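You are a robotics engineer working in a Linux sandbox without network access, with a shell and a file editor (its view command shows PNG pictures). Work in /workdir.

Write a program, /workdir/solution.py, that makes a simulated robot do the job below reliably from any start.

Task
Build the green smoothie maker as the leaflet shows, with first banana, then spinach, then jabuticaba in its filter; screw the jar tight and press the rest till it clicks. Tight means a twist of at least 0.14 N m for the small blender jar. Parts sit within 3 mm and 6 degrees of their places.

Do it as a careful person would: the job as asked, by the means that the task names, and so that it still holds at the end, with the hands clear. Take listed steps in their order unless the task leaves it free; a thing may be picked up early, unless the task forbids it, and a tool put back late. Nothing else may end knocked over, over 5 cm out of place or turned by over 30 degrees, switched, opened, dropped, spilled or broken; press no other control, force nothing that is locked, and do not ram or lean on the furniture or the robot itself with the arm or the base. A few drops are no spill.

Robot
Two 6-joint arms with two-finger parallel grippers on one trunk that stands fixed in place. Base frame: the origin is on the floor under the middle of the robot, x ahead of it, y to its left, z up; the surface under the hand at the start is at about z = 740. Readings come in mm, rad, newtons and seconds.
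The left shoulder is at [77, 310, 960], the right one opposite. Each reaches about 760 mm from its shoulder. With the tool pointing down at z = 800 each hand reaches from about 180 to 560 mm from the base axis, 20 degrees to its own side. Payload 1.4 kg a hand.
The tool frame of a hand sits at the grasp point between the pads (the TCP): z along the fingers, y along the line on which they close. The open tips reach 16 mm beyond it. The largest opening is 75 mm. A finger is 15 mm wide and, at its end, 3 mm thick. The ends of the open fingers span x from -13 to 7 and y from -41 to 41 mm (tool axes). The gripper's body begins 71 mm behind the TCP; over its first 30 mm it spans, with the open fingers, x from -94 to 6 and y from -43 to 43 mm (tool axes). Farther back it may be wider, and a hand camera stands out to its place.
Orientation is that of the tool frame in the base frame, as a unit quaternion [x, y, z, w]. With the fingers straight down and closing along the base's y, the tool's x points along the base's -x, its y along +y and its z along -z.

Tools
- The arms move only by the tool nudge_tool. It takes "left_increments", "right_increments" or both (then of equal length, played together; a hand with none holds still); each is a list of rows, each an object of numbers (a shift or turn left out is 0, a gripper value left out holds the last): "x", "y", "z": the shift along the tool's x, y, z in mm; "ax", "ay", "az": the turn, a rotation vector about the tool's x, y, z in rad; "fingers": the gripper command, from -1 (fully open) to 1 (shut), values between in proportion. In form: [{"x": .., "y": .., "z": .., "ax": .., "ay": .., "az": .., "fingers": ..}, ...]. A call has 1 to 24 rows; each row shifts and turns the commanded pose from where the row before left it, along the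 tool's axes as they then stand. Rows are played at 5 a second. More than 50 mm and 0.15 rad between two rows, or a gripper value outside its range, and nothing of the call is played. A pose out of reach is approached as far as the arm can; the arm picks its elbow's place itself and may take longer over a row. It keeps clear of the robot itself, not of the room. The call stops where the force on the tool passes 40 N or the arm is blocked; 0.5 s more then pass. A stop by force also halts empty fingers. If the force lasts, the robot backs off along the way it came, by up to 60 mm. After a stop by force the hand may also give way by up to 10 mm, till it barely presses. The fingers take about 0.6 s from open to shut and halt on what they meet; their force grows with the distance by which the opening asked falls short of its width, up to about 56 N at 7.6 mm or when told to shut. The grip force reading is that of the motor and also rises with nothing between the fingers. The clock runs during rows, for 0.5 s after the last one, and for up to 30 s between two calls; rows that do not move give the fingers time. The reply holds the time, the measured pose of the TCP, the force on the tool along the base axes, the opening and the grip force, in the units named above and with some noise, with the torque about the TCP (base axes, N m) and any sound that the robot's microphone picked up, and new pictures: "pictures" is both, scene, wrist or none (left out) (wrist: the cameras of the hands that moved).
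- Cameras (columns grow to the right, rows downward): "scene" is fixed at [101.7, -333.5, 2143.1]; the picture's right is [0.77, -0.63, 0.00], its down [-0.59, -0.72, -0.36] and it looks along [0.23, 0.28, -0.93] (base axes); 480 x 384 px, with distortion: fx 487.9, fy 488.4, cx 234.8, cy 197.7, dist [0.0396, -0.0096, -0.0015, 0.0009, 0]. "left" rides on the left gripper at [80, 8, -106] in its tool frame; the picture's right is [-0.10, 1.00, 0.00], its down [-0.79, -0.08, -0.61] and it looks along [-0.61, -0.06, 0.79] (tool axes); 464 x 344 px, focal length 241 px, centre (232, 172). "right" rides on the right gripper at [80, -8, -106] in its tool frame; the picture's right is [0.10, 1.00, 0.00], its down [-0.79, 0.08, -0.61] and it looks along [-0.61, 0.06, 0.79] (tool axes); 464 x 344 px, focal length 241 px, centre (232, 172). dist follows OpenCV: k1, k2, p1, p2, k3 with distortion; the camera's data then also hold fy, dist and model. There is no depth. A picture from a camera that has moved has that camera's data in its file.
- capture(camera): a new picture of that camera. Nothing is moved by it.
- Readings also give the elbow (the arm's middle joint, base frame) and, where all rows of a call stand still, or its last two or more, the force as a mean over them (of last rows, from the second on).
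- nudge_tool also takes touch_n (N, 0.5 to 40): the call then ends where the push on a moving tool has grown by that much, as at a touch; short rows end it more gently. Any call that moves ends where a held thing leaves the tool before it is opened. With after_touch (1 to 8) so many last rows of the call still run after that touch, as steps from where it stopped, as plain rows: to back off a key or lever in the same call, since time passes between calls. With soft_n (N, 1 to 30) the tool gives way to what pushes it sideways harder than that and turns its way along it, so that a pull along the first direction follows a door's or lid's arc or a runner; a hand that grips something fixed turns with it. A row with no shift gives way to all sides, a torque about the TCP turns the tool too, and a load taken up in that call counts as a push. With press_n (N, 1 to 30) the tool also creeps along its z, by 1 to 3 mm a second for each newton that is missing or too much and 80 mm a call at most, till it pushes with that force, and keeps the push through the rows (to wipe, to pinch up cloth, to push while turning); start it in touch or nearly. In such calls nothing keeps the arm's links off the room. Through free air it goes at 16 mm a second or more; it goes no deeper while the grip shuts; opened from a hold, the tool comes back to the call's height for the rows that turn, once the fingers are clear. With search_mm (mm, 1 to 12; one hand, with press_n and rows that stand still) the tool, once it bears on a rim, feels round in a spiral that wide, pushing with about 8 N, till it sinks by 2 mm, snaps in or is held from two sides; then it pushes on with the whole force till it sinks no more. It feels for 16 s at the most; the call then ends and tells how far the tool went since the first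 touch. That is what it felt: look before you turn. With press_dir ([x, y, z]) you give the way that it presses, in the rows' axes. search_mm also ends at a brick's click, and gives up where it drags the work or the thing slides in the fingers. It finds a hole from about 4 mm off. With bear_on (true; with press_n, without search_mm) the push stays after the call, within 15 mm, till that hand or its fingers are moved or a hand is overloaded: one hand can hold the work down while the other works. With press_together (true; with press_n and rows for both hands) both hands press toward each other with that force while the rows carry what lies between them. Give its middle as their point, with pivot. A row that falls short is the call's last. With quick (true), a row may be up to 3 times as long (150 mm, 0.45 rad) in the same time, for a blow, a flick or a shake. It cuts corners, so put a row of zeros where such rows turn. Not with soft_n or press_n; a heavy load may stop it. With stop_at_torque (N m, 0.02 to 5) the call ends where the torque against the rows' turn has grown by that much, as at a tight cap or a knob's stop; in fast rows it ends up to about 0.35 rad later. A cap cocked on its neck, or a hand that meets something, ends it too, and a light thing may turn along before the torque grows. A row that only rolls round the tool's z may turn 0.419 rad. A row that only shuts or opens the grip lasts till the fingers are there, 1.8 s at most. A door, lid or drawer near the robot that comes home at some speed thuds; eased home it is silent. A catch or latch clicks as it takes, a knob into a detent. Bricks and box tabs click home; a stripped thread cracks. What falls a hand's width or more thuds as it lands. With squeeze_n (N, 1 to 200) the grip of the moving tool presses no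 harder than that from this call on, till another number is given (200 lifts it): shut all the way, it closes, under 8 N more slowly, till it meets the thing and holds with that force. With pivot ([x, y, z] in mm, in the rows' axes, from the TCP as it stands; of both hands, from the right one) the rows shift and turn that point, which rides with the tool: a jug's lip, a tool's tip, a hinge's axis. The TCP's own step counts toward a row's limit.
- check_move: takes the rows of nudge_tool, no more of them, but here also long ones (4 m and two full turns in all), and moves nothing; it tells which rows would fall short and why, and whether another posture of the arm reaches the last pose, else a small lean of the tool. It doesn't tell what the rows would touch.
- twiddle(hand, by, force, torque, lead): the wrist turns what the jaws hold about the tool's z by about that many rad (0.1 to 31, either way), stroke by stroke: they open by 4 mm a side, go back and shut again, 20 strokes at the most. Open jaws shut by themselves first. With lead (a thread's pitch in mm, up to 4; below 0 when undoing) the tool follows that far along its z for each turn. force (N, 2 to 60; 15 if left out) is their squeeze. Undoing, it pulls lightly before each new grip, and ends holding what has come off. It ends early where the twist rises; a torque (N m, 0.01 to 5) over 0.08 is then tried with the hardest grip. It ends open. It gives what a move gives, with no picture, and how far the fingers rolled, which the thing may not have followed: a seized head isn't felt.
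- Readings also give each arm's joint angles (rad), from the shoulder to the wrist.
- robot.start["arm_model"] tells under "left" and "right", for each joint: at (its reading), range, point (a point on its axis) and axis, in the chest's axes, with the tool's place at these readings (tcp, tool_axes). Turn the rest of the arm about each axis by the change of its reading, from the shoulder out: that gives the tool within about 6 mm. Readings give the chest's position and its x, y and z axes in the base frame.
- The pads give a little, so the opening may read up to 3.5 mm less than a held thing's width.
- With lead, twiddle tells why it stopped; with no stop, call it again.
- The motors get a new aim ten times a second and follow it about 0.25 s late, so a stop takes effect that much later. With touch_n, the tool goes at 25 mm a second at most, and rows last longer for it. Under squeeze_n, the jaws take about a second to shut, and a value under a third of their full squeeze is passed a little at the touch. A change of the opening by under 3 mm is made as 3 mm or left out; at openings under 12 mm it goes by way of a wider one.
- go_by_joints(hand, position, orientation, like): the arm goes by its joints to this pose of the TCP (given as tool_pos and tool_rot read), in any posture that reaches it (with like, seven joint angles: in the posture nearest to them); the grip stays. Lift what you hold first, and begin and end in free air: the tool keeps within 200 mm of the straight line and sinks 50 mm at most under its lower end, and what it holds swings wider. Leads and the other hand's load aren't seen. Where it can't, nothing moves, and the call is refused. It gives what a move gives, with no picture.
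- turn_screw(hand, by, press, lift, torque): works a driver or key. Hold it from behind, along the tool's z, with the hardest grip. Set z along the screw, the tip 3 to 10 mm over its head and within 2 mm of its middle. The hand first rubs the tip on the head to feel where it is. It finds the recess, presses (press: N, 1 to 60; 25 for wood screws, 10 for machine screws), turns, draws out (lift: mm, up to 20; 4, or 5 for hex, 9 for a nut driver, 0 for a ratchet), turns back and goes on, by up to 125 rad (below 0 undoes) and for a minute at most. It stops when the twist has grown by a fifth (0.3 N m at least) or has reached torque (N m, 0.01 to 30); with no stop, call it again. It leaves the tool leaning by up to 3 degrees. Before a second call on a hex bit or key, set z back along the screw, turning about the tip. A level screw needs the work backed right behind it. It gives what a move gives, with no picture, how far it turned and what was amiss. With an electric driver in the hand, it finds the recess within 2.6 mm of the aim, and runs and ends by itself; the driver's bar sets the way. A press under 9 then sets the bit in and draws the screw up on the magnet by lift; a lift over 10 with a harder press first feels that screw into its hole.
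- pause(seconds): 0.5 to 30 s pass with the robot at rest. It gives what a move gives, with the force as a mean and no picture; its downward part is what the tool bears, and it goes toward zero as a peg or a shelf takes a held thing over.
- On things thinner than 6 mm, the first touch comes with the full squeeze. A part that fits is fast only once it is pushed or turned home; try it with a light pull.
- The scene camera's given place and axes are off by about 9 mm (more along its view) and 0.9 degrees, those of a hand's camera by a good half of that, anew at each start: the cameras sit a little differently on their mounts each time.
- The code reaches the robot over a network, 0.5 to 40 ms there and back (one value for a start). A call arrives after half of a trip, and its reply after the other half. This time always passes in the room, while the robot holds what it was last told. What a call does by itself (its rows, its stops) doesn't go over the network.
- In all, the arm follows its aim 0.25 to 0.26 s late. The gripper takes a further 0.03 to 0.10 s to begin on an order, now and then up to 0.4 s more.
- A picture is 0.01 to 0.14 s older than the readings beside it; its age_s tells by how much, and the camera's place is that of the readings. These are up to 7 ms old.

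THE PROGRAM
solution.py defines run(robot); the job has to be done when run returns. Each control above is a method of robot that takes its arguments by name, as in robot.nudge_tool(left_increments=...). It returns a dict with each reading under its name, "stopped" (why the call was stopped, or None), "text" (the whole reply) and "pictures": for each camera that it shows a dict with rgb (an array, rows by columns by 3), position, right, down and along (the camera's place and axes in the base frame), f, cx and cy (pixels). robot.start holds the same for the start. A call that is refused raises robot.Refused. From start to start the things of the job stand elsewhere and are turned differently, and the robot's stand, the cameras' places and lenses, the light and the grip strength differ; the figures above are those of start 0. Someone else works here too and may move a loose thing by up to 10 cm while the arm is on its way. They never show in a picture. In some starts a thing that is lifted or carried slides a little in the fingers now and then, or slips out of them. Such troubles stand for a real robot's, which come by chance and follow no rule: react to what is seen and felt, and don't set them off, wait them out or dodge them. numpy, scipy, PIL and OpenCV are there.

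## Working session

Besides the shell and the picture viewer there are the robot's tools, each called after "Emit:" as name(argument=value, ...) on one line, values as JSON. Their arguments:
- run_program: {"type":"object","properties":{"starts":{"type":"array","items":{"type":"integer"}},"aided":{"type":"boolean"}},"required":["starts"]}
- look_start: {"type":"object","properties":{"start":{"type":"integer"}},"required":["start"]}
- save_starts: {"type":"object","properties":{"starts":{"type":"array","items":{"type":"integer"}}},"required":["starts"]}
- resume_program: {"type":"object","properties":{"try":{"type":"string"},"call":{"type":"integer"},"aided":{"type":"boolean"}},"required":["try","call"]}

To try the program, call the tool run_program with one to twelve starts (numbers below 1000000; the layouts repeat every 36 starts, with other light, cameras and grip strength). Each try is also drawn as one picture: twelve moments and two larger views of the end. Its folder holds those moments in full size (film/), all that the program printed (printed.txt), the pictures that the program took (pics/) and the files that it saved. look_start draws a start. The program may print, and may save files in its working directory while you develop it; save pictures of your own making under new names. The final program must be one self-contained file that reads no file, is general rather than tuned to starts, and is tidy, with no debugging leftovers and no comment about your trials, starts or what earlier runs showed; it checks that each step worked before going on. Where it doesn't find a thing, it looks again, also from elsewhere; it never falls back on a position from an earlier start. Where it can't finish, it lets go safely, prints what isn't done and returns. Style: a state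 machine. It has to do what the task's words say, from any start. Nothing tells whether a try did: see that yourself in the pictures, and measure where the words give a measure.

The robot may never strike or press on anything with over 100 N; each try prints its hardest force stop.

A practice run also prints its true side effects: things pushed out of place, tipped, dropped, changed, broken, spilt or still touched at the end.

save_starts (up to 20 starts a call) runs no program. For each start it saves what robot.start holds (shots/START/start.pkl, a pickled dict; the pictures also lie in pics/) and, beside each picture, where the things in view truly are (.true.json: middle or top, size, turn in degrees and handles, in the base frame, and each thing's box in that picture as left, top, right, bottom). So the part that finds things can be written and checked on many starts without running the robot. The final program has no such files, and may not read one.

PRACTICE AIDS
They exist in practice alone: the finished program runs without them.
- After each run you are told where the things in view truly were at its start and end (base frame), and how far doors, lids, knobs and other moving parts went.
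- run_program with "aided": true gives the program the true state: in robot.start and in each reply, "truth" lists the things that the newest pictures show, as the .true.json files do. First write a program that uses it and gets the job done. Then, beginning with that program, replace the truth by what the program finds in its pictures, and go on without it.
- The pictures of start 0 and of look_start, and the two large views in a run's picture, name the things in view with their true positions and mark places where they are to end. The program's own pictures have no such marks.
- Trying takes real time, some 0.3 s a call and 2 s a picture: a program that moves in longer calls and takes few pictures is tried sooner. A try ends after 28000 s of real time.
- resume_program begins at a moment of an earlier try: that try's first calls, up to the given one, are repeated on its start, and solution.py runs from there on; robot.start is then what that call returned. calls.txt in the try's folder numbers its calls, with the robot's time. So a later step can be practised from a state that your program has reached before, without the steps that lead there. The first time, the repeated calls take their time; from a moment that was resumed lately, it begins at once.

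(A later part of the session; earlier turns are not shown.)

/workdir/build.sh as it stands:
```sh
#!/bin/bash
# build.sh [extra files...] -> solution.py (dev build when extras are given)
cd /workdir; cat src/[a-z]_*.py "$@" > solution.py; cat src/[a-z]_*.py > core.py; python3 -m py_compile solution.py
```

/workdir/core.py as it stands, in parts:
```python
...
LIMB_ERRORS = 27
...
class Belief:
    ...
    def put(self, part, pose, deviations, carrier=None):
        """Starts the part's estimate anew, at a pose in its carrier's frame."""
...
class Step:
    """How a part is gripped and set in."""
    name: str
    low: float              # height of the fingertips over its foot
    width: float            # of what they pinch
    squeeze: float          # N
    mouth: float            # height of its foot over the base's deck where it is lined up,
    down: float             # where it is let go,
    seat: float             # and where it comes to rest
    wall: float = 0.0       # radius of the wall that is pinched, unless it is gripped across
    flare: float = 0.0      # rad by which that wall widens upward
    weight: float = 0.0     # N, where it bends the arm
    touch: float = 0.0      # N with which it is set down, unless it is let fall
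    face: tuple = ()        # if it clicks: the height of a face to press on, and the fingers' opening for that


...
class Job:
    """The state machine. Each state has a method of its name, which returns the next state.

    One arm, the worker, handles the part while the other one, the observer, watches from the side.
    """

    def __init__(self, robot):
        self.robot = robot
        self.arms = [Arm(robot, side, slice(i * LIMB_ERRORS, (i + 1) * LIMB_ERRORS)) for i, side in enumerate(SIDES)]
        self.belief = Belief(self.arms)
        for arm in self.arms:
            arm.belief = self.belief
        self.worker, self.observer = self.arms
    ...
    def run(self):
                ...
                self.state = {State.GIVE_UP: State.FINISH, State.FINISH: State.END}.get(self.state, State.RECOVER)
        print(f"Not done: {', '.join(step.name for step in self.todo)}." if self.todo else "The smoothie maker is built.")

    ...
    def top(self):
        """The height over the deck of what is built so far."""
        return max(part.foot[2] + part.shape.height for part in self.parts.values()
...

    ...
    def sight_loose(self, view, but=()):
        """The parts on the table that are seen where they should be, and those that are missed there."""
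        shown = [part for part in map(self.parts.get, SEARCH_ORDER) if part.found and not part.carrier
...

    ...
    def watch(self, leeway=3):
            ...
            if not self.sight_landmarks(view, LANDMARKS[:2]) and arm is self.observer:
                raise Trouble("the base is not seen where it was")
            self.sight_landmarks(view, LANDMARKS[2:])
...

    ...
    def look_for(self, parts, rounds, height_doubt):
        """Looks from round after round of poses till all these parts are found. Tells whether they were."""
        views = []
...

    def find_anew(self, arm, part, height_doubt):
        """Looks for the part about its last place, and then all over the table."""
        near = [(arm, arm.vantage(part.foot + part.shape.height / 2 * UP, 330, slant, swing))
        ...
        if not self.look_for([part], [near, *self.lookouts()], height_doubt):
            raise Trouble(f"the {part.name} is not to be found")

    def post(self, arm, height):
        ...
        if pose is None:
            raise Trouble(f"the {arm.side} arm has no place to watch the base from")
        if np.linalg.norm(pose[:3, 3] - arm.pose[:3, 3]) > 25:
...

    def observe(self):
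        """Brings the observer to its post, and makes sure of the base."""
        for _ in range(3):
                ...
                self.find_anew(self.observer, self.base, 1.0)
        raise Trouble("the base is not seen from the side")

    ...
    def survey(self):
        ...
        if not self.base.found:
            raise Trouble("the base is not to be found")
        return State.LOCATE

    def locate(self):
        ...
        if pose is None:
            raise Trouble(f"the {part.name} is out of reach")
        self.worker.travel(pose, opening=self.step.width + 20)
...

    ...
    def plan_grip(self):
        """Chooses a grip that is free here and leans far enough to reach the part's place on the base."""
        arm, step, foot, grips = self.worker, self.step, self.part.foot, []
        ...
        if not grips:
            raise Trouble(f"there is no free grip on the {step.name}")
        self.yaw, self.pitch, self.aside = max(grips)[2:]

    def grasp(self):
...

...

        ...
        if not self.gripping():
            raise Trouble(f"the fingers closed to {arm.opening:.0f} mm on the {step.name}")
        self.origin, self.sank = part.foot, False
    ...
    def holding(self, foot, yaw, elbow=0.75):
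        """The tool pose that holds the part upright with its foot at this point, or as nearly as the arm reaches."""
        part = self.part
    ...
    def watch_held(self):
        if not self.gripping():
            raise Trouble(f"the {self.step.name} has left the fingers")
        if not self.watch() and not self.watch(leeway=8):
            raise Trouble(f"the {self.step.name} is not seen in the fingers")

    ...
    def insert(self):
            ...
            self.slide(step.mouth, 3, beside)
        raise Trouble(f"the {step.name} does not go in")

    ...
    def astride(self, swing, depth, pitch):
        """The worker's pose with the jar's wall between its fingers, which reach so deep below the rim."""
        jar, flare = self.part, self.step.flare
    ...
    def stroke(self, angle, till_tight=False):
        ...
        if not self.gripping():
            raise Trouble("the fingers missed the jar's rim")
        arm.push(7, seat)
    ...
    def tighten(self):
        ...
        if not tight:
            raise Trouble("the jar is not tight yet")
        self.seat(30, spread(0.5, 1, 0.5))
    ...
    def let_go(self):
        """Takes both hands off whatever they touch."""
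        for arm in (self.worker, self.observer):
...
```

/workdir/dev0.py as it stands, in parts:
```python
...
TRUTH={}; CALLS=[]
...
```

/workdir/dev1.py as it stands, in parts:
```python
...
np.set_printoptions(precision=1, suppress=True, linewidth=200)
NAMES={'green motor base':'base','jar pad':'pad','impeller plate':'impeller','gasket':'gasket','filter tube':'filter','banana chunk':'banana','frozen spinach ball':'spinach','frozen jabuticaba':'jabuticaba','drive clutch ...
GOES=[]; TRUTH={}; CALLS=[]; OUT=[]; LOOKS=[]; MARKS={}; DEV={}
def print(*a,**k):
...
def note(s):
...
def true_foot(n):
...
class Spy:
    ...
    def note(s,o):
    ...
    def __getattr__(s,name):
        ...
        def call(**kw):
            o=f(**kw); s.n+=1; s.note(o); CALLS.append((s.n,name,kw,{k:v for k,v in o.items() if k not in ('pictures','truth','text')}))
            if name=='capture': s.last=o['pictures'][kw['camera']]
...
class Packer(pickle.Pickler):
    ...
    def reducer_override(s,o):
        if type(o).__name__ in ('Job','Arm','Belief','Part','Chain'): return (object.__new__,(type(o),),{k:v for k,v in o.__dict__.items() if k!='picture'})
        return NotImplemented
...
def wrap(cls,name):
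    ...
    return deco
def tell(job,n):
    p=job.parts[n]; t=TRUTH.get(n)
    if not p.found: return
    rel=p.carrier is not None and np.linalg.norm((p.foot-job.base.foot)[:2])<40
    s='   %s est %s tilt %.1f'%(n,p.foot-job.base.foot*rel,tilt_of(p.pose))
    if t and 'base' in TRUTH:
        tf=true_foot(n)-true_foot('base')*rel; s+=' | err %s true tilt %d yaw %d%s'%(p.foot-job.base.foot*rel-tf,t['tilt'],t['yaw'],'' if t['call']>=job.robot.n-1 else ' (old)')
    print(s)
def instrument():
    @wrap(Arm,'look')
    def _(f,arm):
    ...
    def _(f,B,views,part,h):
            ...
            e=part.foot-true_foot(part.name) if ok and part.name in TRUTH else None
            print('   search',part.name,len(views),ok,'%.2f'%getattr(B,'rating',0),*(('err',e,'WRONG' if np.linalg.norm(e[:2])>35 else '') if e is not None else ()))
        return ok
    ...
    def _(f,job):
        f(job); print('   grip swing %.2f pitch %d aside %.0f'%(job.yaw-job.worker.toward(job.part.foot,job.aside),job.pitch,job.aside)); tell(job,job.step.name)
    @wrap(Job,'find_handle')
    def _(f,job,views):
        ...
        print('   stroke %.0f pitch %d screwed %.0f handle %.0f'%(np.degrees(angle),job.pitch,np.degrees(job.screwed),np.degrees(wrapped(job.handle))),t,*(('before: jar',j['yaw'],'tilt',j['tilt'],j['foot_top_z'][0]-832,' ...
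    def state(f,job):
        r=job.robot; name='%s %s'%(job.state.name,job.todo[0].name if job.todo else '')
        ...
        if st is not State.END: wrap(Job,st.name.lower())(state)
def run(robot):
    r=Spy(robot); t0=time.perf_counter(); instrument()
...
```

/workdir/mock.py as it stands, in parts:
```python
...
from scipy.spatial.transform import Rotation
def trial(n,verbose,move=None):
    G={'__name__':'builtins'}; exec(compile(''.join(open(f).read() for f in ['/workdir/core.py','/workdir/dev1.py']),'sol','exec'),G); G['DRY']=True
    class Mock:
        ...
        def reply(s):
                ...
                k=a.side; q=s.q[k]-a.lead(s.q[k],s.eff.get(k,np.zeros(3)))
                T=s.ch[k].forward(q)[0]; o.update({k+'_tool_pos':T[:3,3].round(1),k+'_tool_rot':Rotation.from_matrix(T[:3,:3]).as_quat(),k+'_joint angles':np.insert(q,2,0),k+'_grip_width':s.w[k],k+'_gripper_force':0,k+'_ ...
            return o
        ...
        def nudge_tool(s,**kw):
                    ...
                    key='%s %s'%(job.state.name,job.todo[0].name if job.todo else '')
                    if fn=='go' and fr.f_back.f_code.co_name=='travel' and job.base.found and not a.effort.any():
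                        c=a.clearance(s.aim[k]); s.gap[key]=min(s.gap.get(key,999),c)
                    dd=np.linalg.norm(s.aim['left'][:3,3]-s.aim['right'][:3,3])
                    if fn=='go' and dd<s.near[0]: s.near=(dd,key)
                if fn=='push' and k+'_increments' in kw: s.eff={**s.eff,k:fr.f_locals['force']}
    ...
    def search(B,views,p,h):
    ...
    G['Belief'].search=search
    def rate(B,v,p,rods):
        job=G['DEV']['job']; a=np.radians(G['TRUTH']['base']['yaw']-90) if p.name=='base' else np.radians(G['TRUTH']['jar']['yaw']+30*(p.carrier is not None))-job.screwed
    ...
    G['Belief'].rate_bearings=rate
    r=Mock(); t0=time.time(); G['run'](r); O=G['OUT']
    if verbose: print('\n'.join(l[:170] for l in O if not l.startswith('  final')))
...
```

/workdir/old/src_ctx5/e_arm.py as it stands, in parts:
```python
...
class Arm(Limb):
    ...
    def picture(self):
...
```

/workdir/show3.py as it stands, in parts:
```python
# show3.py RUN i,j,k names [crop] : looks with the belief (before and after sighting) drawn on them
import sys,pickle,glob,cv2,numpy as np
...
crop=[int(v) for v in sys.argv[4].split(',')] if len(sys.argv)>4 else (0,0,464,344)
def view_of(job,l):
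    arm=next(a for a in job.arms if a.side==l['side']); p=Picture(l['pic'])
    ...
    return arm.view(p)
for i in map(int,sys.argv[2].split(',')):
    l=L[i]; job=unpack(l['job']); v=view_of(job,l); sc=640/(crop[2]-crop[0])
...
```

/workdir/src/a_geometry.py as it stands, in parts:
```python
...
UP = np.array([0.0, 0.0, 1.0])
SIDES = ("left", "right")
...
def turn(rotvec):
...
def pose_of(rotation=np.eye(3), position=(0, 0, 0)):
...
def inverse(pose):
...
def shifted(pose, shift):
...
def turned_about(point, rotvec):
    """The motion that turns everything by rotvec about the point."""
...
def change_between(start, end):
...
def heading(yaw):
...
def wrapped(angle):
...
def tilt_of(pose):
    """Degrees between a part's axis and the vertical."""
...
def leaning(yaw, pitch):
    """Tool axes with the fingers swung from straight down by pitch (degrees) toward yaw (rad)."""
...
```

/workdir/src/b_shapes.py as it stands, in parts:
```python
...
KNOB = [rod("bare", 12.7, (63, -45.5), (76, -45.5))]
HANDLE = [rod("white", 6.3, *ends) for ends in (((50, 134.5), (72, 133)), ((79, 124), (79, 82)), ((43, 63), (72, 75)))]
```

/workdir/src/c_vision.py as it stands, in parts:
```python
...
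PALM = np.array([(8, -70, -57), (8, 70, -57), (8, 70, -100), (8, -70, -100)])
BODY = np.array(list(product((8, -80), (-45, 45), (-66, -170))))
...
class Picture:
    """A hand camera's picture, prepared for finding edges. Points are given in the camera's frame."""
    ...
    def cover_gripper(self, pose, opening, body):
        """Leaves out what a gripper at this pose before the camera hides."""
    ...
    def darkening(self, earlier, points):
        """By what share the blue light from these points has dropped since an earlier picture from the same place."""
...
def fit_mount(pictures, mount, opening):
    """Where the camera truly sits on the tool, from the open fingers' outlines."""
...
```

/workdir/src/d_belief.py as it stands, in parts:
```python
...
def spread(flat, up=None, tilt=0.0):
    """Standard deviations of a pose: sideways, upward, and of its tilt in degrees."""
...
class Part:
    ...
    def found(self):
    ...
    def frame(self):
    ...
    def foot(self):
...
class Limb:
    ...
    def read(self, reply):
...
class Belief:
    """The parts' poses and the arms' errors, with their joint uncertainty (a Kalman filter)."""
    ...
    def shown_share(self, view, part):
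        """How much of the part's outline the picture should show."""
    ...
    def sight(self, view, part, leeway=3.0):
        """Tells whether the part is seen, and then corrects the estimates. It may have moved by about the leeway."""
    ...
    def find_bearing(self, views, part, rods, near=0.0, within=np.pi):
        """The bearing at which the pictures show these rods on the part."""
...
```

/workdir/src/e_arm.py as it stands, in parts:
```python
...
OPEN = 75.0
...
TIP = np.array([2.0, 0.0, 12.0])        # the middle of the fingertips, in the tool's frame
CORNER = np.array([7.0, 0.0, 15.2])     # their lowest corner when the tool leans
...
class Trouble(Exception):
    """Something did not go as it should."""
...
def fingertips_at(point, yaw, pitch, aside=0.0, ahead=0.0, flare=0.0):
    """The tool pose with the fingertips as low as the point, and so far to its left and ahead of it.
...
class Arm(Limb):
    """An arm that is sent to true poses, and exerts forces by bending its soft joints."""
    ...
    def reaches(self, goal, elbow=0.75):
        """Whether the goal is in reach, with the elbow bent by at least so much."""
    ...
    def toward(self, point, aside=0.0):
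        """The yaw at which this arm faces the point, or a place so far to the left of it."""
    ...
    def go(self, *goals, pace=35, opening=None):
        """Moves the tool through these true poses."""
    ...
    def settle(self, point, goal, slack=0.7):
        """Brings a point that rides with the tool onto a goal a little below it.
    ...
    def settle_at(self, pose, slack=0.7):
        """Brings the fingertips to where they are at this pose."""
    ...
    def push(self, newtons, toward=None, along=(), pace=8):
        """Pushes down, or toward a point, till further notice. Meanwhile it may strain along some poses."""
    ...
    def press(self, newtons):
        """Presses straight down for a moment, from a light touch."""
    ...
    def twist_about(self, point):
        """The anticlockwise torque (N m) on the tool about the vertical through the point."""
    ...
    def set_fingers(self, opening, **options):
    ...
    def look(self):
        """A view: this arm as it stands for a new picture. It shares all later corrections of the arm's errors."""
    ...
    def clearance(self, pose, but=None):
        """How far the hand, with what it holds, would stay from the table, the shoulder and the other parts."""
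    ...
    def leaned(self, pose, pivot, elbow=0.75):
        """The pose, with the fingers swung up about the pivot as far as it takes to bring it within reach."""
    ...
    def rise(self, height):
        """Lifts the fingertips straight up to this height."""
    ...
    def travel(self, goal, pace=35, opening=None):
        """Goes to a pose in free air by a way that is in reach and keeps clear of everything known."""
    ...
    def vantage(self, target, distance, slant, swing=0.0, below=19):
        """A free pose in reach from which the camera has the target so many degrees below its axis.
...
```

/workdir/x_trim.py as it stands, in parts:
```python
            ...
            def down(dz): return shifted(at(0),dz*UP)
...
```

```bash
cd /workdir && cat > src/f_job.py <<'E'


# ---------------------------------------------------------------- the job

@dataclass(frozen=True)
class Step:
    """How a part is gripped and set in."""
    name: str
    low: float              # height of the fingertips over its foot
    width: float            # of what they pinch
    squeeze: float          # N
    mouth: float            # height of its foot over the base's deck where it is lined up,
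    down: float             # where it is let go,
    seat: float             # and where it comes to rest
    wall: float = 0.0       # radius of the wall that is pinched, unless it is gripped across
    flare: float = 0.0      # rad by which that wall widens upward
    weight: float = 0.0     # N, where it bends the arm
    touch: float = 0.0      # N with which it is set down, unless it is let fall
    face: tuple = ()        # where to press for a catch to close: height over the deck, and the fingers' opening
    clicks: bool = False    # it has a catch of its own


STEPS = (
    Step("clutch", 6, 23.5, 40, 16, 2, 0.4, touch=3, face=(17.4, 10), clicks=True),
    Step("pad", 1.5, 30.1, 14, 19, 19, 0, wall=34.2, face=(17.4, 10)),
    Step("collar", 27, 8.5, 50, 20, 7, 6, wall=45, touch=3, face=(22, 42), clicks=True),
    Step("impeller", 13.5, 12.7, 50, 54, 22, 22, touch=3, face=(44, 3)),
    Step("gasket", -1, 7.8, 12, 52, 52, 26, wall=35.8, face=(44, 3)),
    Step("jar", 134, 4.0, 200, 54, 35, 35, wall=47.4, flare=0.093, weight=3, touch=1.5),
    Step("filter", 129, 40.5, 30, 42, 30, 26),
    Step("banana", 27, 26.9, 3.5, 171, 152, 44),
    Step("spinach", 10, 27.6, 3.5, 171, 162, 83.5),
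    Step("jabuticaba", 9, 25.5, 3.5, 171, 162, 112.5),
    Step("lid", 15, 46.7, 50, 187, 172.5, 172, touch=3, face=(185, 66), clicks=True),
    Step("cap", 17, 40.2, 50, 205, 187.5, 187, touch=3, face=(215, 20), clicks=True),
)
FRUIT = ("banana", "spinach", "jabuticaba")
BALLS = FRUIT[1:]
LANDMARKS = ("base", "collar", "pad", "jar", "filter", "lid")
SEARCH_ORDER = ("pad", "gasket", "clutch", *FRUIT[::-1], "base", "collar", "lid", "filter", "jar", "cap", "impeller")

# Rounds of poses (x, y, z, yaw, pitch) from which the left camera sees the table; the right one mirrors them.
LOOKOUTS = (((330, 300, 1005, 0, 0), (430, 300, 980, 0, 8), (440, 120, 990, -0.4, 20), (320, 300, 935, 0, 45)),
            ((380, 400, 990, -0.5, 20), (380, 200, 990, 0.5, 20), (260, 200, 1000, -0.4, 0), (500, 300, 980, 0, 25)))

MOST_TRIES = 8          # for each part
CLICK_FORCES = (22, 26)     # N
THREAD_PITCH = 4.0
THREAD_TURN = 6.32      # rad till the jar is tight
STROKE = 1.05           # rad that the wrist turns the jar in one go
SWINGS = (-0.45, 0.35)  # rad by which a hand at the base may point beside its straight way there
SNUG, TIGHT = 0.2, 0.3  # N m over the twist of the free thread: the least that counts, and the aim
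HOLD_FORCE = 9.0        # N
HANDLE_LIMIT = -2.85    # the bearing at which the jar's handle would meet the hand that holds the collar


class State(Enum):
    SURVEY = auto()     # find all parts
    LOCATE = auto()     # make sure of the next one
    SEEK = auto()       # find it anew
    GRASP = auto()
    CARRY = auto()
    INSERT = auto()
    RELEASE = auto()
    CHECK = auto()
    TAMP = auto()       # press it with the fingertips till it clicks
    LEVEL = auto()      # tap a rubber ring that hangs askew
    REGRIP = auto()     # take up any other part that does
    SCREW = auto()
    TIGHTEN = auto()
    ADVANCE = auto()
    RECOVER = auto()
    PUT_BACK = auto()
    GIVE_UP = auto()
    FINISH = auto()
    END = auto()


class Job:
    """The state machine. Each state has a method of its name, which returns the next state.

    One arm, the worker, handles the part while the other one, the observer, watches from the side.
    """

    def __init__(self, robot):
        self.robot = robot
        self.arms = [Arm(robot, side, slice(i * LIMB_ERRORS, (i + 1) * LIMB_ERRORS)) for i, side in enumerate(SIDES)]
        self.belief = Belief(self.arms)
        for arm in self.arms:
            arm.belief = self.belief
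        self.worker, self.observer = self.arms
        self.parts = self.belief.parts
        self.base = self.parts["base"]
        self.state, self.todo, self.tries = State.SURVEY, list(STEPS), 0
        self.yaw, self.pitch, self.aside, self.swing = 0.0, 0.0, 0.0, 0.0   # of the present grip
        self.origin = None                                  # where the part was taken from, and at what yaw
        self.sank, self.tamped = False, False
        self.knob, self.rim = 0.0, 49.4                     # the bearing of the base's knob; the radius of the jar's rim
        self.screwed, self.free_twists = 0.0, []

    def run(self):
        while self.state is not State.END:
            try:
                self.state = getattr(self, self.state.name.lower())()
            except (Trouble, self.robot.Refused) as trouble:
                following = self.again(State.RECOVER, trouble)
                self.state = {State.GIVE_UP: State.FINISH, State.FINISH: State.END}.get(self.state, following)
        print(f"Not done: {', '.join(step.name for step in self.todo)}." if self.todo else "The smoothie maker is built.")

    def again(self, state, why):
        """Another try from this state, unless there have been too many."""
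        print(f"{self.state.name.lower()}: {why}")
        self.tries += 1
        return state if self.tries <= MOST_TRIES else State.GIVE_UP

    @property
    def step(self):
        return self.todo[0]

    @property
    def part(self):
        return self.parts[self.step.name]

    @property
    def top(self):
        """The height over the deck of what is built so far."""
        return max(part.foot[2] + part.shape.height for part in self.parts.values()
                   if self.base in (part, part.carrier)) - self.base.foot[2]

    def on_axis(self, height):
        return carry(self.base.pose, height * UP)

    def off_seat(self, height):
        """How far the part lies from having its foot at this height over the deck."""
        pivot = self.part.shape.pivot
        return carry(self.part.pose, pivot * UP) - self.on_axis(height + pivot)

    def seat(self, height, deviations):
        self.belief.put(self.part, pose_of(turn(self.part.yaw * UP), height * UP), deviations, self.base)

    def gripping(self):
        return 0.4 * self.step.width < self.worker.opening < self.step.width + 6

    # ------------------------------------------------------------ seeing

    def sight_loose(self, view, but=()):
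        """The parts on the table that are seen where they should be, and those that are missed there."""
        shown = [part for part in map(self.parts.get, SEARCH_ORDER) if part.found and not part.carrier
                 and part not in but and self.belief.shown_share(view, part) > 0.45]
        seen = [part for part in shown if self.belief.sight(view, part)]
        return seen, [part for part in shown if part not in seen]

    def sight_landmarks(self, view, names=LANDMARKS[:2]):
        return any([self.belief.sight(view, part, 0 if part.carrier else 3) for part in map(self.parts.get, names)
                    if self.base in (part, part.carrier) and part is not self.part])

    def watch(self, leeway=3):
        """Both cameras look at the assembly. Tells whether the part was seen, or is held too deep in the jar for that."""
        seen = deep = self.part.held and self.off_seat(self.top - 45)[2] < 0
        for arm in (self.observer, self.worker):
            view = arm.look()
            if not self.sight_landmarks(view) and arm is self.observer:
                raise Trouble("the base is not seen where it was")
            self.sight_landmarks(view, LANDMARKS[2:])
            seen |= self.belief.sight(view, self.part, 0 if deep else leeway)
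        return seen

    def lookouts(self):
        return [[(arm, pose_of(leaning(sign * yaw, pitch), (x, sign * y, z)))
                 for arm, sign in zip(self.arms, (1, -1)) for x, y, z, yaw, pitch in poses] for poses in LOOKOUTS]

    def look_for(self, parts, rounds, height_doubt):
        """Looks from round after round of poses till all these parts are found. Tells whether they were."""
        views = []
        for posts in rounds:
            for arm, pose in posts:
                if parts and pose is not None and arm.reaches(pose, 0.62) and self.part.carrier is not arm:
                    arm.travel(pose, opening=OPEN)
                    views.append(arm.look())
                    self.sight_loose(views[-1], but=parts)
                    parts = [part for part in parts if part.pale or not self.belief.search(views[-1:], part, height_doubt)]
            parts = [part for part in parts if not self.belief.search(views, part, height_doubt)]
        return not parts

    def find_anew(self, arm, part, height_doubt):
        """Looks for the part about its last place, and then all over the table."""
        near = [(arm, arm.vantage(part.foot + part.shape.height / 2 * UP, 330, slant, swing))
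                for slant, swing in ((48, 0), (55, 0.5), (55, -0.5), (35, 0))] if part.found else []
        if not self.look_for([part], [near, *self.lookouts()], height_doubt):
            raise Trouble(f"the {part.name} is not to be found")

    def observe(self, elsewhere=False):
        """Brings the observer to its post, and makes sure of the base."""
        arm, height = self.observer, (self.step.mouth + self.part.shape.height) / 2
        distance, swing = (400, 0.45) if self.step.name == "jar" else (340 + 0.6 * self.step.wall, 0.25)
        for _ in range(3):
            pose = arm.vantage(self.on_axis(height), distance, 62 - 8 * elsewhere, swing - 0.5 * elsewhere, below=12)
            if pose is None:
                raise Trouble(f"the {arm.side} arm has no place to watch the base from")
            if np.linalg.norm(pose[:3, 3] - arm.pose[:3, 3]) > 25:
                arm.travel(pose, opening=OPEN)
            view = arm.look()
            if self.sight_landmarks(view):
                return
            if not self.belief.search([view], self.base, 1.0):
                self.find_anew(arm, self.base, 1.0)
        raise Trouble("the base is not seen from the side")

    def look_twice(self):
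        """A view of the assembly from each arm."""
        views = [arm.look() for arm in self.arms]
        for view in views:
            self.sight_landmarks(view)
        return views

    # ------------------------------------------------------------ picking up

    def survey(self):
        rounds = self.lookouts()
        for arm in self.arms:
            arm.go(next(pose for posted, pose in rounds[0] if posted is arm), opening=OPEN)
            pictures = [Picture(self.robot.start["pictures"][arm.side]), arm.look().picture]
            arm.mount = fit_mount(pictures, arm.mount, OPEN)
        self.look_for([self.parts[name] for name in SEARCH_ORDER if not self.parts[name].found], rounds, 0.7)
        if not self.base.found:
            raise Trouble("the base is not to be found")
        return State.LOCATE

    def locate(self):
        part = self.part
        if not part.found:
            return self.again(State.SEEK, f"the {part.name} has not been seen yet")
        self.worker, self.observer = self.arms if part.foot[1] > 0 else self.arms[::-1]
        self.observe()
        if part.name == "jar":
            self.knob = self.belief.find_bearing(self.look_twice(), self.base, KNOB)
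        middle, swing = part.foot + part.shape.height / 2 * UP, (0, 0, 0.4, -0.4)[self.tries % 4]
        pose = self.worker.vantage(middle, 235 + 0.6 * part.shape.height, 45, swing)
        if pose is None:
            raise Trouble(f"the {part.name} is out of reach")
        self.worker.travel(pose, opening=self.step.width + 20)
        view = self.worker.look()
        seen, missed = self.sight_loose(view)
        for other in missed:
            if not other.pale and other not in (part, self.base):
                self.belief.search([view], other, 4.0)
        if part not in seen:
            return self.again(State.SEEK, f"the {part.name} is not where it was")
        if part.name == "jar":
            part.yaw = self.belief.find_bearing([view], part, HANDLE)
        return State.GRASP

    def seek(self):
        self.find_anew(self.worker, self.part, 5.0)
        return State.LOCATE

    def grip(self, point, yaw, pitch, aside):
        """The tool's pose on the part, with the fingertips as low as this point on its axis."""
        return fingertips_at(point, yaw, pitch, aside, 5.5 if self.step.flare else 0, self.step.flare)

    def over(self, gap):
        """The present grip, so far above the part."""
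        point = carry(self.part.pose, self.step.low * UP) + gap * UP
        return self.worker.leaned(self.grip(point, self.yaw, self.pitch, self.aside), point, 0.62)

    def handle_turn(self):
        """By how much the jar has to be turned for its handle to end a quarter turn from the knob, as in the leaflet."""
        return wrapped(self.knob + np.pi / 2 + THREAD_TURN - self.part.yaw)

    def plan_grip(self):
        """Chooses a grip that is free here and leans far enough to reach the part's place on the base."""
        arm, step, part, grips = self.worker, self.step, self.part, []
        point, is_jar = part.foot + step.low * UP, step.name == "jar"
        inner = step.wall if arm.side == "right" else -step.wall
        for aside in {inner, -inner}:
            here, there = (arm.toward(foot, aside) for foot in (part.foot, self.base.foot))
            extra = is_jar * wrapped(self.handle_turn() + here - there)
            swing = np.clip(extra / 2, *SWINGS)
            needed = 2 + next((pitch for pitch in range(22, 70, 2) if step.name in BALLS or all(
                arm.reaches(self.grip(self.on_axis(z + step.low), there + swing, pitch, aside))
                for z in (step.down, step.mouth))), 70)
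            for less, turned in product(range(0, 21, 2), (0, 0.25, -0.25, 0.5, -0.5, 0.8, -0.8)):
                yaw = here + np.clip(swing - extra, -0.9, 0.9) + turned
                pose = self.grip(point, yaw, needed - less, aside)
                by_handle = is_jar and np.cos(part.yaw - yaw - np.sign(aside) * np.pi / 2) > 0.6
                if not by_handle and arm.reaches(pose) and arm.reaches(shifted(pose, 45 * UP)):
                    free = min(arm.clearance(pose, but=part), 10)
                    merit = free - less - 3 * abs(turned) - 4 * (aside != inner)
                    grips += [(merit, yaw, needed - less, aside, swing)] * int(free > 0)
        if not grips:
            raise Trouble(f"there is no free grip on the {step.name}")
        self.yaw, self.pitch, self.aside, self.swing = max(grips)[1:]

    def take(self):
        """Shuts the fingers on the part, from just above it. They centre it between them."""
        arm, part, step = self.worker, self.part, self.step
        goal = self.over(0)
        arm.settle_at(goal, slack=1.0)
        miss = carry(inverse(arm.pose), goal[:3, 3]) * (1, 0, 1)
        arm.set_fingers(0, squeeze_n=step.squeeze)
        if not self.gripping():
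            raise Trouble(f"the fingers closed to {arm.opening:.0f} mm on the {step.name}")
        upright = pose_of(turn(part.yaw * UP), carry(part.pose, step.low * UP) - step.low * UP)
        deviations = np.r_[1.5, 2 if part.shape.rubber else 0.7, 1.5, np.radians([0.7 if step.flare else 2, 3, 2])]
        self.belief.put(part, shifted(inverse(goal) @ upright, miss), deviations, arm)
        self.sank = False
        if step.weight:
            arm.push(-step.weight)

    def grasp(self):
        arm, part = self.worker, self.part
        self.plan_grip()
        clear = part.shape.height - self.step.low + 10
        arm.travel(self.over(clear + 20), pace=25)
        seen = self.belief.sight(arm.look(), part)
        arm.go(self.over(clear), pace=10)
        if not (self.belief.sight(arm.look(), part) or seen):
            return self.again(State.SEEK, f"the {part.name} is not where it was")
        arm.go(self.over(3), pace=6)
        self.belief.sight(arm.look(), part)
        self.origin = part.foot, self.yaw
        self.take()
        arm.rise(part.foot[2] + self.step.low + 35)
        self.belief.sight(arm.look(), part)
        return State.CARRY

    # ------------------------------------------------------------ setting in

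    def holding(self, foot, yaw, elbow=0.75):
        """The tool pose that holds the part upright with its foot at this point, or as nearly as the arm reaches."""
        part = self.part
        axes = turn(yaw * UP) @ part.axes.T
        return self.worker.leaned(pose_of(axes, foot - axes @ part.local[:3, 3]), foot + part.shape.pivot * UP, elbow)

    @property
    def yaw_at_base(self):
        return self.worker.toward(self.base.foot, self.aside) + self.swing

    def held_at(self, height):
        elbow = 0.75 if height > self.step.mouth + 12 or self.step.name in BALLS else 0.62
        return self.holding(self.on_axis(height), self.yaw_at_base, elbow)

    @property
    def hover(self):
        return max(self.top + 25, self.step.mouth + 15)

    def slide(self, height, pace, as_it_stands=False):
        """Moves the held part along the base's axis, or from just where it is along a line beside that."""
        start = self.off_seat(0)[2]
        kept = inverse(self.held_at(start)) @ self.worker.pose if as_it_stands else np.eye(4)
        heights = np.linspace(start, height, int(abs(height - start) / 25) + 2)[1:]
        self.worker.go(*(self.held_at(z) @ kept for z in heights), pace=pace)

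    def watch_held(self):
        if not self.gripping():
            raise Trouble(f"the {self.step.name} has left the fingers")
        if not self.watch() and not self.watch(leeway=8):
            raise Trouble(f"the {self.step.name} is not seen in the fingers")

    def carry(self):
        part = self.part
        self.observe()
        self.worker.travel(self.held_at(self.hover), pace=25)
        self.watch_held()
        if part.name == "jar":
            part.yaw = self.belief.find_bearing([self.observer.look()], part, HANDLE, part.yaw, 0.25)
            self.swing = np.clip(self.swing + self.handle_turn(), *SWINGS)
            self.slide(self.hover, pace=10)
            self.watch_held()
        while self.off_seat(self.step.mouth)[2] > 90:
            self.slide(self.off_seat(70)[2], pace=8)
            self.watch_held()
        self.slide(self.step.mouth + 4, pace=6)
        return State.INSERT

    def line_up(self, beside):
        arm, part, mouth = self.worker, self.part, self.step.mouth
        for _ in range(4):
            self.watch_held()
            if np.linalg.norm(change_between(arm.pose, self.held_at(mouth))[3:5]) > 0.04:
                self.slide(mouth + 4, pace=4)
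            elif np.linalg.norm((self.off_seat(mouth) - beside) * (1, 1, 0.3)) < 1.2:
                break
            arm.settle(carry(part.pose, part.shape.pivot * UP), self.on_axis(mouth + part.shape.pivot) + beside)

    def press_home(self):
        for newtons in CLICK_FORCES:
            if self.belief.unsnapped:
                self.worker.press(newtons)

    def insert(self):
        arm, step = self.worker, self.step
        self.belief.unsnapped |= step.clicks
        for beside in (0, 0, *(2.5 * heading(2.5 * k) for k in range(5))):
            self.line_up(beside)
            if step.down < step.mouth:
                self.slide(step.down, pace=2, as_it_stands=True)
                if step.touch:
                    arm.push(step.touch)
                self.watch()
            self.sank = self.off_seat(step.down)[2] < 4
            if self.sank:
                if step.clicks and not step.wall:
                    self.press_home()
                return State.RELEASE
            if step.touch:
                arm.push(-step.weight)
            self.slide(step.mouth + 4, pace=3)
        raise Trouble(f"the {step.name} does not go in")

    def clear_away(self):
        if self.worker.effort.any():
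            self.worker.push(0)
        self.worker.rise(self.on_axis(self.top + 20)[2])

    def release(self):
        arm, step = self.worker, self.step
        if arm.effort.any():
            arm.push(0)
        self.seat(step.seat, spread(1.5, 2, 2))
        arm.set_fingers(max(arm.opening, step.width) + (7 if self.part.shape.rubber else 15))
        self.clear_away()
        self.tamped = False
        return State.CHECK

    # ------------------------------------------------------------ making sure that a part is home

    def seen_about(self, height):
        """Whether the part is seen about this height over the deck, from the observer's post or from another."""
        for elsewhere in (False, True):
            if elsewhere:
                self.observe(elsewhere)
            for deviations in (spread(1, 1.5, 1), spread(3, 5, 6)):
                self.seat(height, deviations)
                if self.watch():
                    return True
        self.seat(self.step.seat, spread(1))
        return False

    def fruit_fell(self):
        """Whether the filter's mesh has darkened where the fruit is to lie."""
        before, view = self.observer.picture, self.observer.look()
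        points = self.on_axis(self.step.seat + 0.6 * self.part.shape.height) + np.array(list(product((-4, 0, 4), repeat=3)))
        return view.picture.darkening(before, carry(inverse(view.camera), points)) > 0.05

    def check(self):
        part, step = self.part, self.step
        if step.name in FRUIT:
            seen = self.fruit_fell()
            askew = not seen and self.seen_about(step.down + 8)
        else:
            seen = self.seen_about(step.seat)
            askew = np.linalg.norm(self.off_seat(step.seat)) > 4.5 + 0.04 * part.shape.pivot or tilt_of(part.pose) > 6
        if step.face and self.belief.unsnapped and not self.tamped and (step.clicks or not askew):
            return State.TAMP
        if step.clicks and self.belief.unsnapped:
            return self.again(State.REGRIP if askew or self.tries % 3 == 2 else State.TAMP, f"the {part.name} has not clicked")
        if askew and not step.clicks:
            return self.again(State.LEVEL if part.shape.rubber else State.REGRIP, f"the {part.name} sits askew")
        if not seen and not (self.sank and step.touch) and self.look_for([part], self.lookouts()[:1], 5.0):
            return self.again(State.LOCATE, f"the {part.name} has fallen to the table")
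        self.seat(step.seat, spread(0.5, 1, 0.5))
        return State.SCREW if step.name == "jar" else State.ADVANCE

    def reach_down(self, spot, opening, ahead=0):
        """Brings the fingertips down onto a spot, which is given in the base's frame."""
        arm = self.worker

        def over(gap):
            point = carry(self.base.pose, spot) + gap * UP
            return arm.leaned(fingertips_at(point, arm.toward(point), self.pitch, ahead=ahead), point, 0.62)

        arm.travel(over(self.top - spot[2] + 15), pace=15, opening=opening)
        self.watch()
        arm.go(over(8), pace=8)
        arm.settle_at(over(5), slack=1.0)
        arm.go(shifted(arm.pose, -6 * UP), pace=3)

    def tamp(self):
        height, opening = self.step.face
        self.reach_down(height * UP, opening, ahead=6 if self.step.name == "collar" else 0)
        self.worker.push(3)
        self.press_home()
        self.clear_away()
        self.tamped = True
        return State.CHECK

    def level(self):
        part = self.part
        ring = carry(part.local, self.step.wall * np.array([heading(k / 10) for k in range(63)]) + part.shape.height * UP)
        spot = ring[(ring[:, 2] + 0.3 * np.linalg.norm(ring[:, :2], axis=1)).argmax()]
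        self.reach_down(spot, 3)
        self.worker.push(4, toward=self.on_axis(spot[2] - 80))
        self.clear_away()
        return State.CHECK

    def regrip(self):
        arm = self.worker
        self.observe()
        self.yaw = self.yaw_at_base
        arm.travel(self.over(self.top + 15 - self.off_seat(0)[2] - self.step.low), pace=15, opening=self.step.width + 15)
        self.watch()
        arm.go(self.over(3), pace=6)
        self.take()
        self.slide(self.hover, pace=5)
        return State.CARRY

    def advance(self):
        self.todo.pop(0)
        self.tries, self.screwed = 0, 0.0
        return State.LOCATE if self.todo else State.FINISH

    # ------------------------------------------------------------ screwing the jar on

    def astride(self, swing, depth, pitch):
        """The worker's pose with the jar's wall between its fingers, which reach so deep below the rim."""
        point, flare = self.on_axis(self.part.local[2, 3] + self.part.shape.height - depth), self.step.flare
        return fingertips_at(point, self.worker.toward(point) + 0.25 - swing, pitch,
                             flare * depth - self.rim, 0.55 * max(depth, 0), flare)

    def over_rim(self):
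        arm = self.worker
        self.pitch = next((pitch for pitch in range(56, 76, 2) if all(
            arm.reaches(self.astride(swing, -6, pitch), 0.7) for swing in (0, STROKE))), 76)
        arm.go(self.astride(0, -8, self.pitch), pace=25, opening=24)

    def pinch_rim(self):
        """Shuts the fingers gently, for a sideways tug pops the collar. Where they pull the hand is where the rim is."""
        arm = self.worker
        self.over_rim()
        arm.go(self.astride(0, 4, self.pitch), pace=5)
        goal = self.astride(0, 7, self.pitch)
        arm.settle_at(goal, slack=0.9)
        before = arm.pose
        for newtons in (7, self.step.squeeze):
            arm.set_fingers(0, squeeze_n=newtons)
        if not self.gripping():
            raise Trouble("the fingers missed the jar's rim")
        self.rim -= np.clip((carry(arm.pose, TIP) - carry(before, TIP)) @ before[:3, 1], -2, 2)

    def stroke(self, angle, bits=1):
        """Turns the jar clockwise by its rim, pushing it toward its seat, till it is tight. Gives the twist it took."""
        arm, jar, seat = self.worker, self.part, self.on_axis(6)
        self.pinch_rim()
        arm.push(7, seat)
        start, twists, most = arm.pose, [], 0.0
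        poses = [turned_about(seat, -turned * UP) @ start for turned in np.linspace(0, angle, int(angle / 0.08) + 2)[1:]]
        for along in np.array_split(poses, min(bits, len(poses))):
            arm.push(7, seat, list(along), pace=18 if bits == 1 else 8)
            twists.append(arm.twist_about(seat))
            if len(twists) > 1:
                most = max(most, np.mean(twists[-2:]) - np.median(self.free_twists))
            if most > TIGHT:
                break
        turned = -change_between(start, arm.pose)[5]
        jar.yaw, self.screwed = jar.yaw - turned, self.screwed + turned
        if self.screwed < THREAD_TURN - 0.7:
            self.free_twists.append(twists[-1])
        self.seat(self.step.seat - THREAD_PITCH * min(self.screwed / (2 * np.pi), 1), spread(0.7, 1, 0.5))
        arm.push(0)
        arm.set_fingers(24)
        arm.rise(jar.foot[2] + jar.shape.height + 6)
        return most

    def screw(self):
        """Runs the jar down its thread, and leaves the handle where it has room to go on beside a hand on the collar."""
        self.observer, self.worker = self.arms
        self.observe()
        if self.screwed:
            self.part.yaw = self.belief.find_bearing(self.look_twice(), self.part, HANDLE, self.part.yaw, 1.2)
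        angle = max(THREAD_TURN - 1.1 - self.screwed, 0)
        if not HANDLE_LIMIT + 1.0 < wrapped(self.part.yaw - angle) < 1.0:
            angle += (self.part.yaw - angle - 0.8) % (2 * np.pi)
        count = int(np.ceil(angle / STROKE))
        for _ in range(count):
            self.stroke(angle / count)
        return State.TIGHTEN

    def tighten(self):
        """The collar or the base would turn with the jar, so the other hand holds them down."""
        holder, twist = self.observer, 0.0
        yaw = holder.toward(self.base.foot) - 0.2

        def over(back, gap):
            return fingertips_at(self.on_axis(47 + gap), yaw, 68, ahead=-26 - back)

        self.over_rim()
        for back, gap, pace in ((90, 40, 35), (25, 12, 15), (0, 7, 6)):
            holder.go(over(back, gap), pace=pace)
            self.sight_landmarks(holder.look())
        holder.go(over(0, 0), pace=3)
        holder.push(HOLD_FORCE)
        room = wrapped(self.part.yaw) - HANDLE_LIMIT
        while room > 0.2 and twist <= TIGHT:
            twist = max(twist, self.stroke(min(STROKE, room), bits=14))
            room -= STROKE
        holder.push(0)
        holder.go(over(10, 10), over(90, 40), pace=12)
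        if twist < SNUG or self.screwed < THREAD_TURN - 0.7 - 0.3 * self.tries:
            return self.again(State.SCREW, "the jar is not tight yet")
        self.seat(30, spread(0.5, 1, 0.5))
        return State.ADVANCE

    # ------------------------------------------------------------ when something goes wrong

    def over_base(self):
        return np.linalg.norm(self.off_seat(0)[:2]) < 15

    def recover(self):
        if not self.base.found:
            return State.SURVEY
        part = self.part
        if part.held and self.gripping():
            self.worker.push(-self.step.weight)
            if self.over_base():
                self.slide(self.hover, pace=6)
            return State.PUT_BACK if self.tries % 3 == 0 else State.CARRY
        if part.held and self.over_base():
            return State.RELEASE
        if part.held:
            self.belief.put(part, pose_of(position=(*part.foot[:2], part.shape.rests_at)), spread(30, 5))
        self.let_go()
        if part.carrier is self.base:
            self.observe()
            return State.SCREW if self.screwed else State.CHECK
        return State.LOCATE

    def put_back(self):
        arm, (foot, yaw) = self.worker, self.origin
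        arm.travel(self.holding(foot + 30 * UP, yaw), pace=25)
        arm.go(self.holding(foot, yaw), pace=4)
        arm.push(0)
        self.belief.put(self.part, pose_of(position=foot), spread(3, 1, 0.3))
        self.let_go()
        return State.LOCATE

    def let_go(self):
        """Takes both hands off whatever they touch."""
        for arm in (self.worker, self.observer):
            if arm.effort.any():
                arm.push(0)
            if arm.opening < self.step.width + 10:
                arm.set_fingers(self.step.width + 15)
            if arm.clearance(arm.pose) < 10:
                tip = carry(arm.pose, CORNER)
                if arm is self.observer:
                    arm.go(shifted(arm.pose, 30 * UP - 90 * heading(arm.toward(tip))), pace=10)
                elif self.base.found and np.linalg.norm((tip - self.base.foot)[:2]) < 70:
                    self.clear_away()
                else:
                    arm.rise(tip[2] + 45)

    def give_up(self):
        if self.part.held and self.gripping():
            if self.over_base():
                self.slide(self.hover, pace=6)
            self.put_back()
        else:
            self.let_go()
        return State.FINISH

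    def finish(self):
        for arm in (self.worker, self.observer):
            arm.travel(next(pose for posted, pose in self.lookouts()[0] if posted is arm))
        return State.END


def run(robot):
    Job(robot).run()
E
python3 - <<'E'
def edit(path,*pairs):
    s=open(path).read()
    for a,b in pairs:
        assert s.count(a)==1,(path,a,s.count(a))
        s=s.replace(a,b)
    open(path,'w').write(s)
s=open('dev1.py').read()
a=s.index("    @wrap(Job,'find_handle')"); b=s.index("    def state(f,job):")
s=s[:a]+'''    @wrap(Belief,'find_bearing')
    def _(f,B,views,part,rods,near=0.,within=np.pi):
        b=f(B,views,part,rods,near,within); print('   bearing',part.name,'near',round(np.degrees(near)),'->',round(np.degrees(wrapped(b))),'true',TRUTH.get(part.name,{}).get('yaw',0)-90*(part.name=='base')); return b
    @wrap(Arm,'twist_about')
    def _(f,arm,p):
        t=f(arm,p); note('tw%.2f'%t); return t
    @wrap(Picture,'darkening')
    def _(f,*a):
        t=f(*a); note('dark%.2f'%t); return t
    @wrap(Arm,'settle')
    def _(f,arm,point,goal,slack=.7):
        local=carry(inverse(arm.pose),point); n=arm.robot.n; R=turn(-arm.toward(goal)*UP); f(arm,point,goal,slack); print('   settle',R@(point-goal),'->',R@(carry(arm.pose,local)-goal),arm.robot.n-n)
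    @wrap(Job,'stroke')
    def _(f,job,angle,bits=1):
        t=f(job,angle,bits); job.observer.look() if globals().get('PEEK') else None; j,c=TRUTH.get('jar'),TRUTH.get('collar')
        print('   stroke %.0f pitch %d rim %.1f screwed %.0f handle %.0f twist %.2f'%(np.degrees(angle),job.pitch,job.rim,np.degrees(job.screwed),np.degrees(job.part.yaw),t),*(('true: jar',j['yaw'],'tilt',j['tilt'],j['foot_top_z'][0]-832,'coll',c['yaw'],c['foot_top_z'][0]-832,'base',TRUTH['base']['yaw']) if j and c else ())); return t
'''+s[b:]
a=s.index("def tell("); b=s.index("def instrument")
s=s[:a]+'''def tell(job,n):
    p=job.parts[n]; t=TRUTH.get(n)
    if not p.found: return
    rel=p.carrier is not None and np.linalg.norm((p.foot-job.base.foot)[:2])<40; h=p.shape.height/2
    c=carry(p.pose,h*UP); c=(carry(inverse(job.base.pose),c) if rel else c)-h*UP
    s='   %s est %s tilt %.1f'%(n,c,tilt_of(p.pose))
    if t and 'base' in TRUTH:
        tf=true_foot(n)-true_foot('base')*rel; s+=' | err %s true tilt %d yaw %d%s'%(c-tf,t['tilt'],t['yaw'],'' if t['call']>=job.robot.n-1 else ' (old)')
    print(s)
'''+s[b:]
s=s.replace("{k:v for k,v in o.__dict__.items() if k!='picture'}","{k:(None if k=='picture' else v) for k,v in o.__dict__.items()}")
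s=s.replace("print('   grip swing %.2f pitch %d aside %.0f'%(job.yaw-job.worker.toward(job.part.foot,job.aside),job.pitch,job.aside))","print('   grip swing %.2f pitch %d aside %.0f place swing %.2f'%(job.yaw-job.worker.toward(job.part.foot,job.aside),job.pitch,job.aside,job.swing))")
s=s.replace("def run(robot):","PEEK=True\ndef view_of(job,l):\n    arm=next(a for a in job.arms if a.side==l['side']); v=copy(arm); v.picture=p=Picture(l['pic'])\n    for limb in job.arms: p.cover_gripper(inverse(arm.camera)@limb.pose,limb.opening,PALM if limb is arm else BODY)\n    return v\ndef run(robot):")
s=s.replace("'%.2f'%getattr(B,'rating',0),","")
open('dev1.py','w').write(s)
s=open('show3.py').read(); a=s.index('def view_of'); b=s.index('for i in map'); open('show3.py','w').write(s[:a]+s[b:])
edit('mock.py',
("if fn=='go' and fr.f_back.f_code.co_name=='travel'","if fn=='follow' and fr.f_back.f_back.f_back.f_code.co_name=='travel' or fn=='follow' and any(x.f_code.co_name=='travel' for x in ups(fr))"),
("if fn=='go' and dd<","if fn=='follow' and dd<"),
("def trial(","def ups(fr):\n    while fr: yield fr; fr=fr.f_back\ndef trial("),
(".5*(job.screwed>5.5)",".5*(job.screwed+(sys._getframe(1) and s.turning())>6.2)"),
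("        eff={}\n","        eff={}\n        def turning(s):\n            fr=next((x for x in ups(sys._getframe(1)) if x.f_code.co_name=='stroke' and 'twists' in x.f_locals),None)\n            return .08*len(fr.f_locals['twists']) if fr else 0\n"),
)
s=open('mock.py').read(); a=s.index("    def rate("); b=s.index("    r=Mock()")
s=s[:a]+'''    G['Belief'].find_bearing=lambda B,views,p,rods,near=0,within=0: np.radians(G['TRUTH']['base']['yaw']-90) if p.name=='base' else near if p.carrier else np.radians(G['TRUTH']['jar']['yaw'])
    G['Picture'].darkening=lambda *a:.2
'''+s[b:]
s=s.replace("or fn=='follow' and any(x.f_code.co_name=='travel' for x in ups(fr)) and job.base.found","and job.base.found").replace("fr.f_back.f_back.f_back.f_code.co_name=='travel'","any(x.f_code.co_name=='travel' for x in ups(fr))")
open('mock.py','w').write(s)
E
./build.sh dev1.py && time python3 mock.py 0 -v | grep -v "look" | cut -c1-150 | head -150
```

```text
== SURVEY clutch #0 t0 try0
  search pad 1 True err [0. 0. 0.] 
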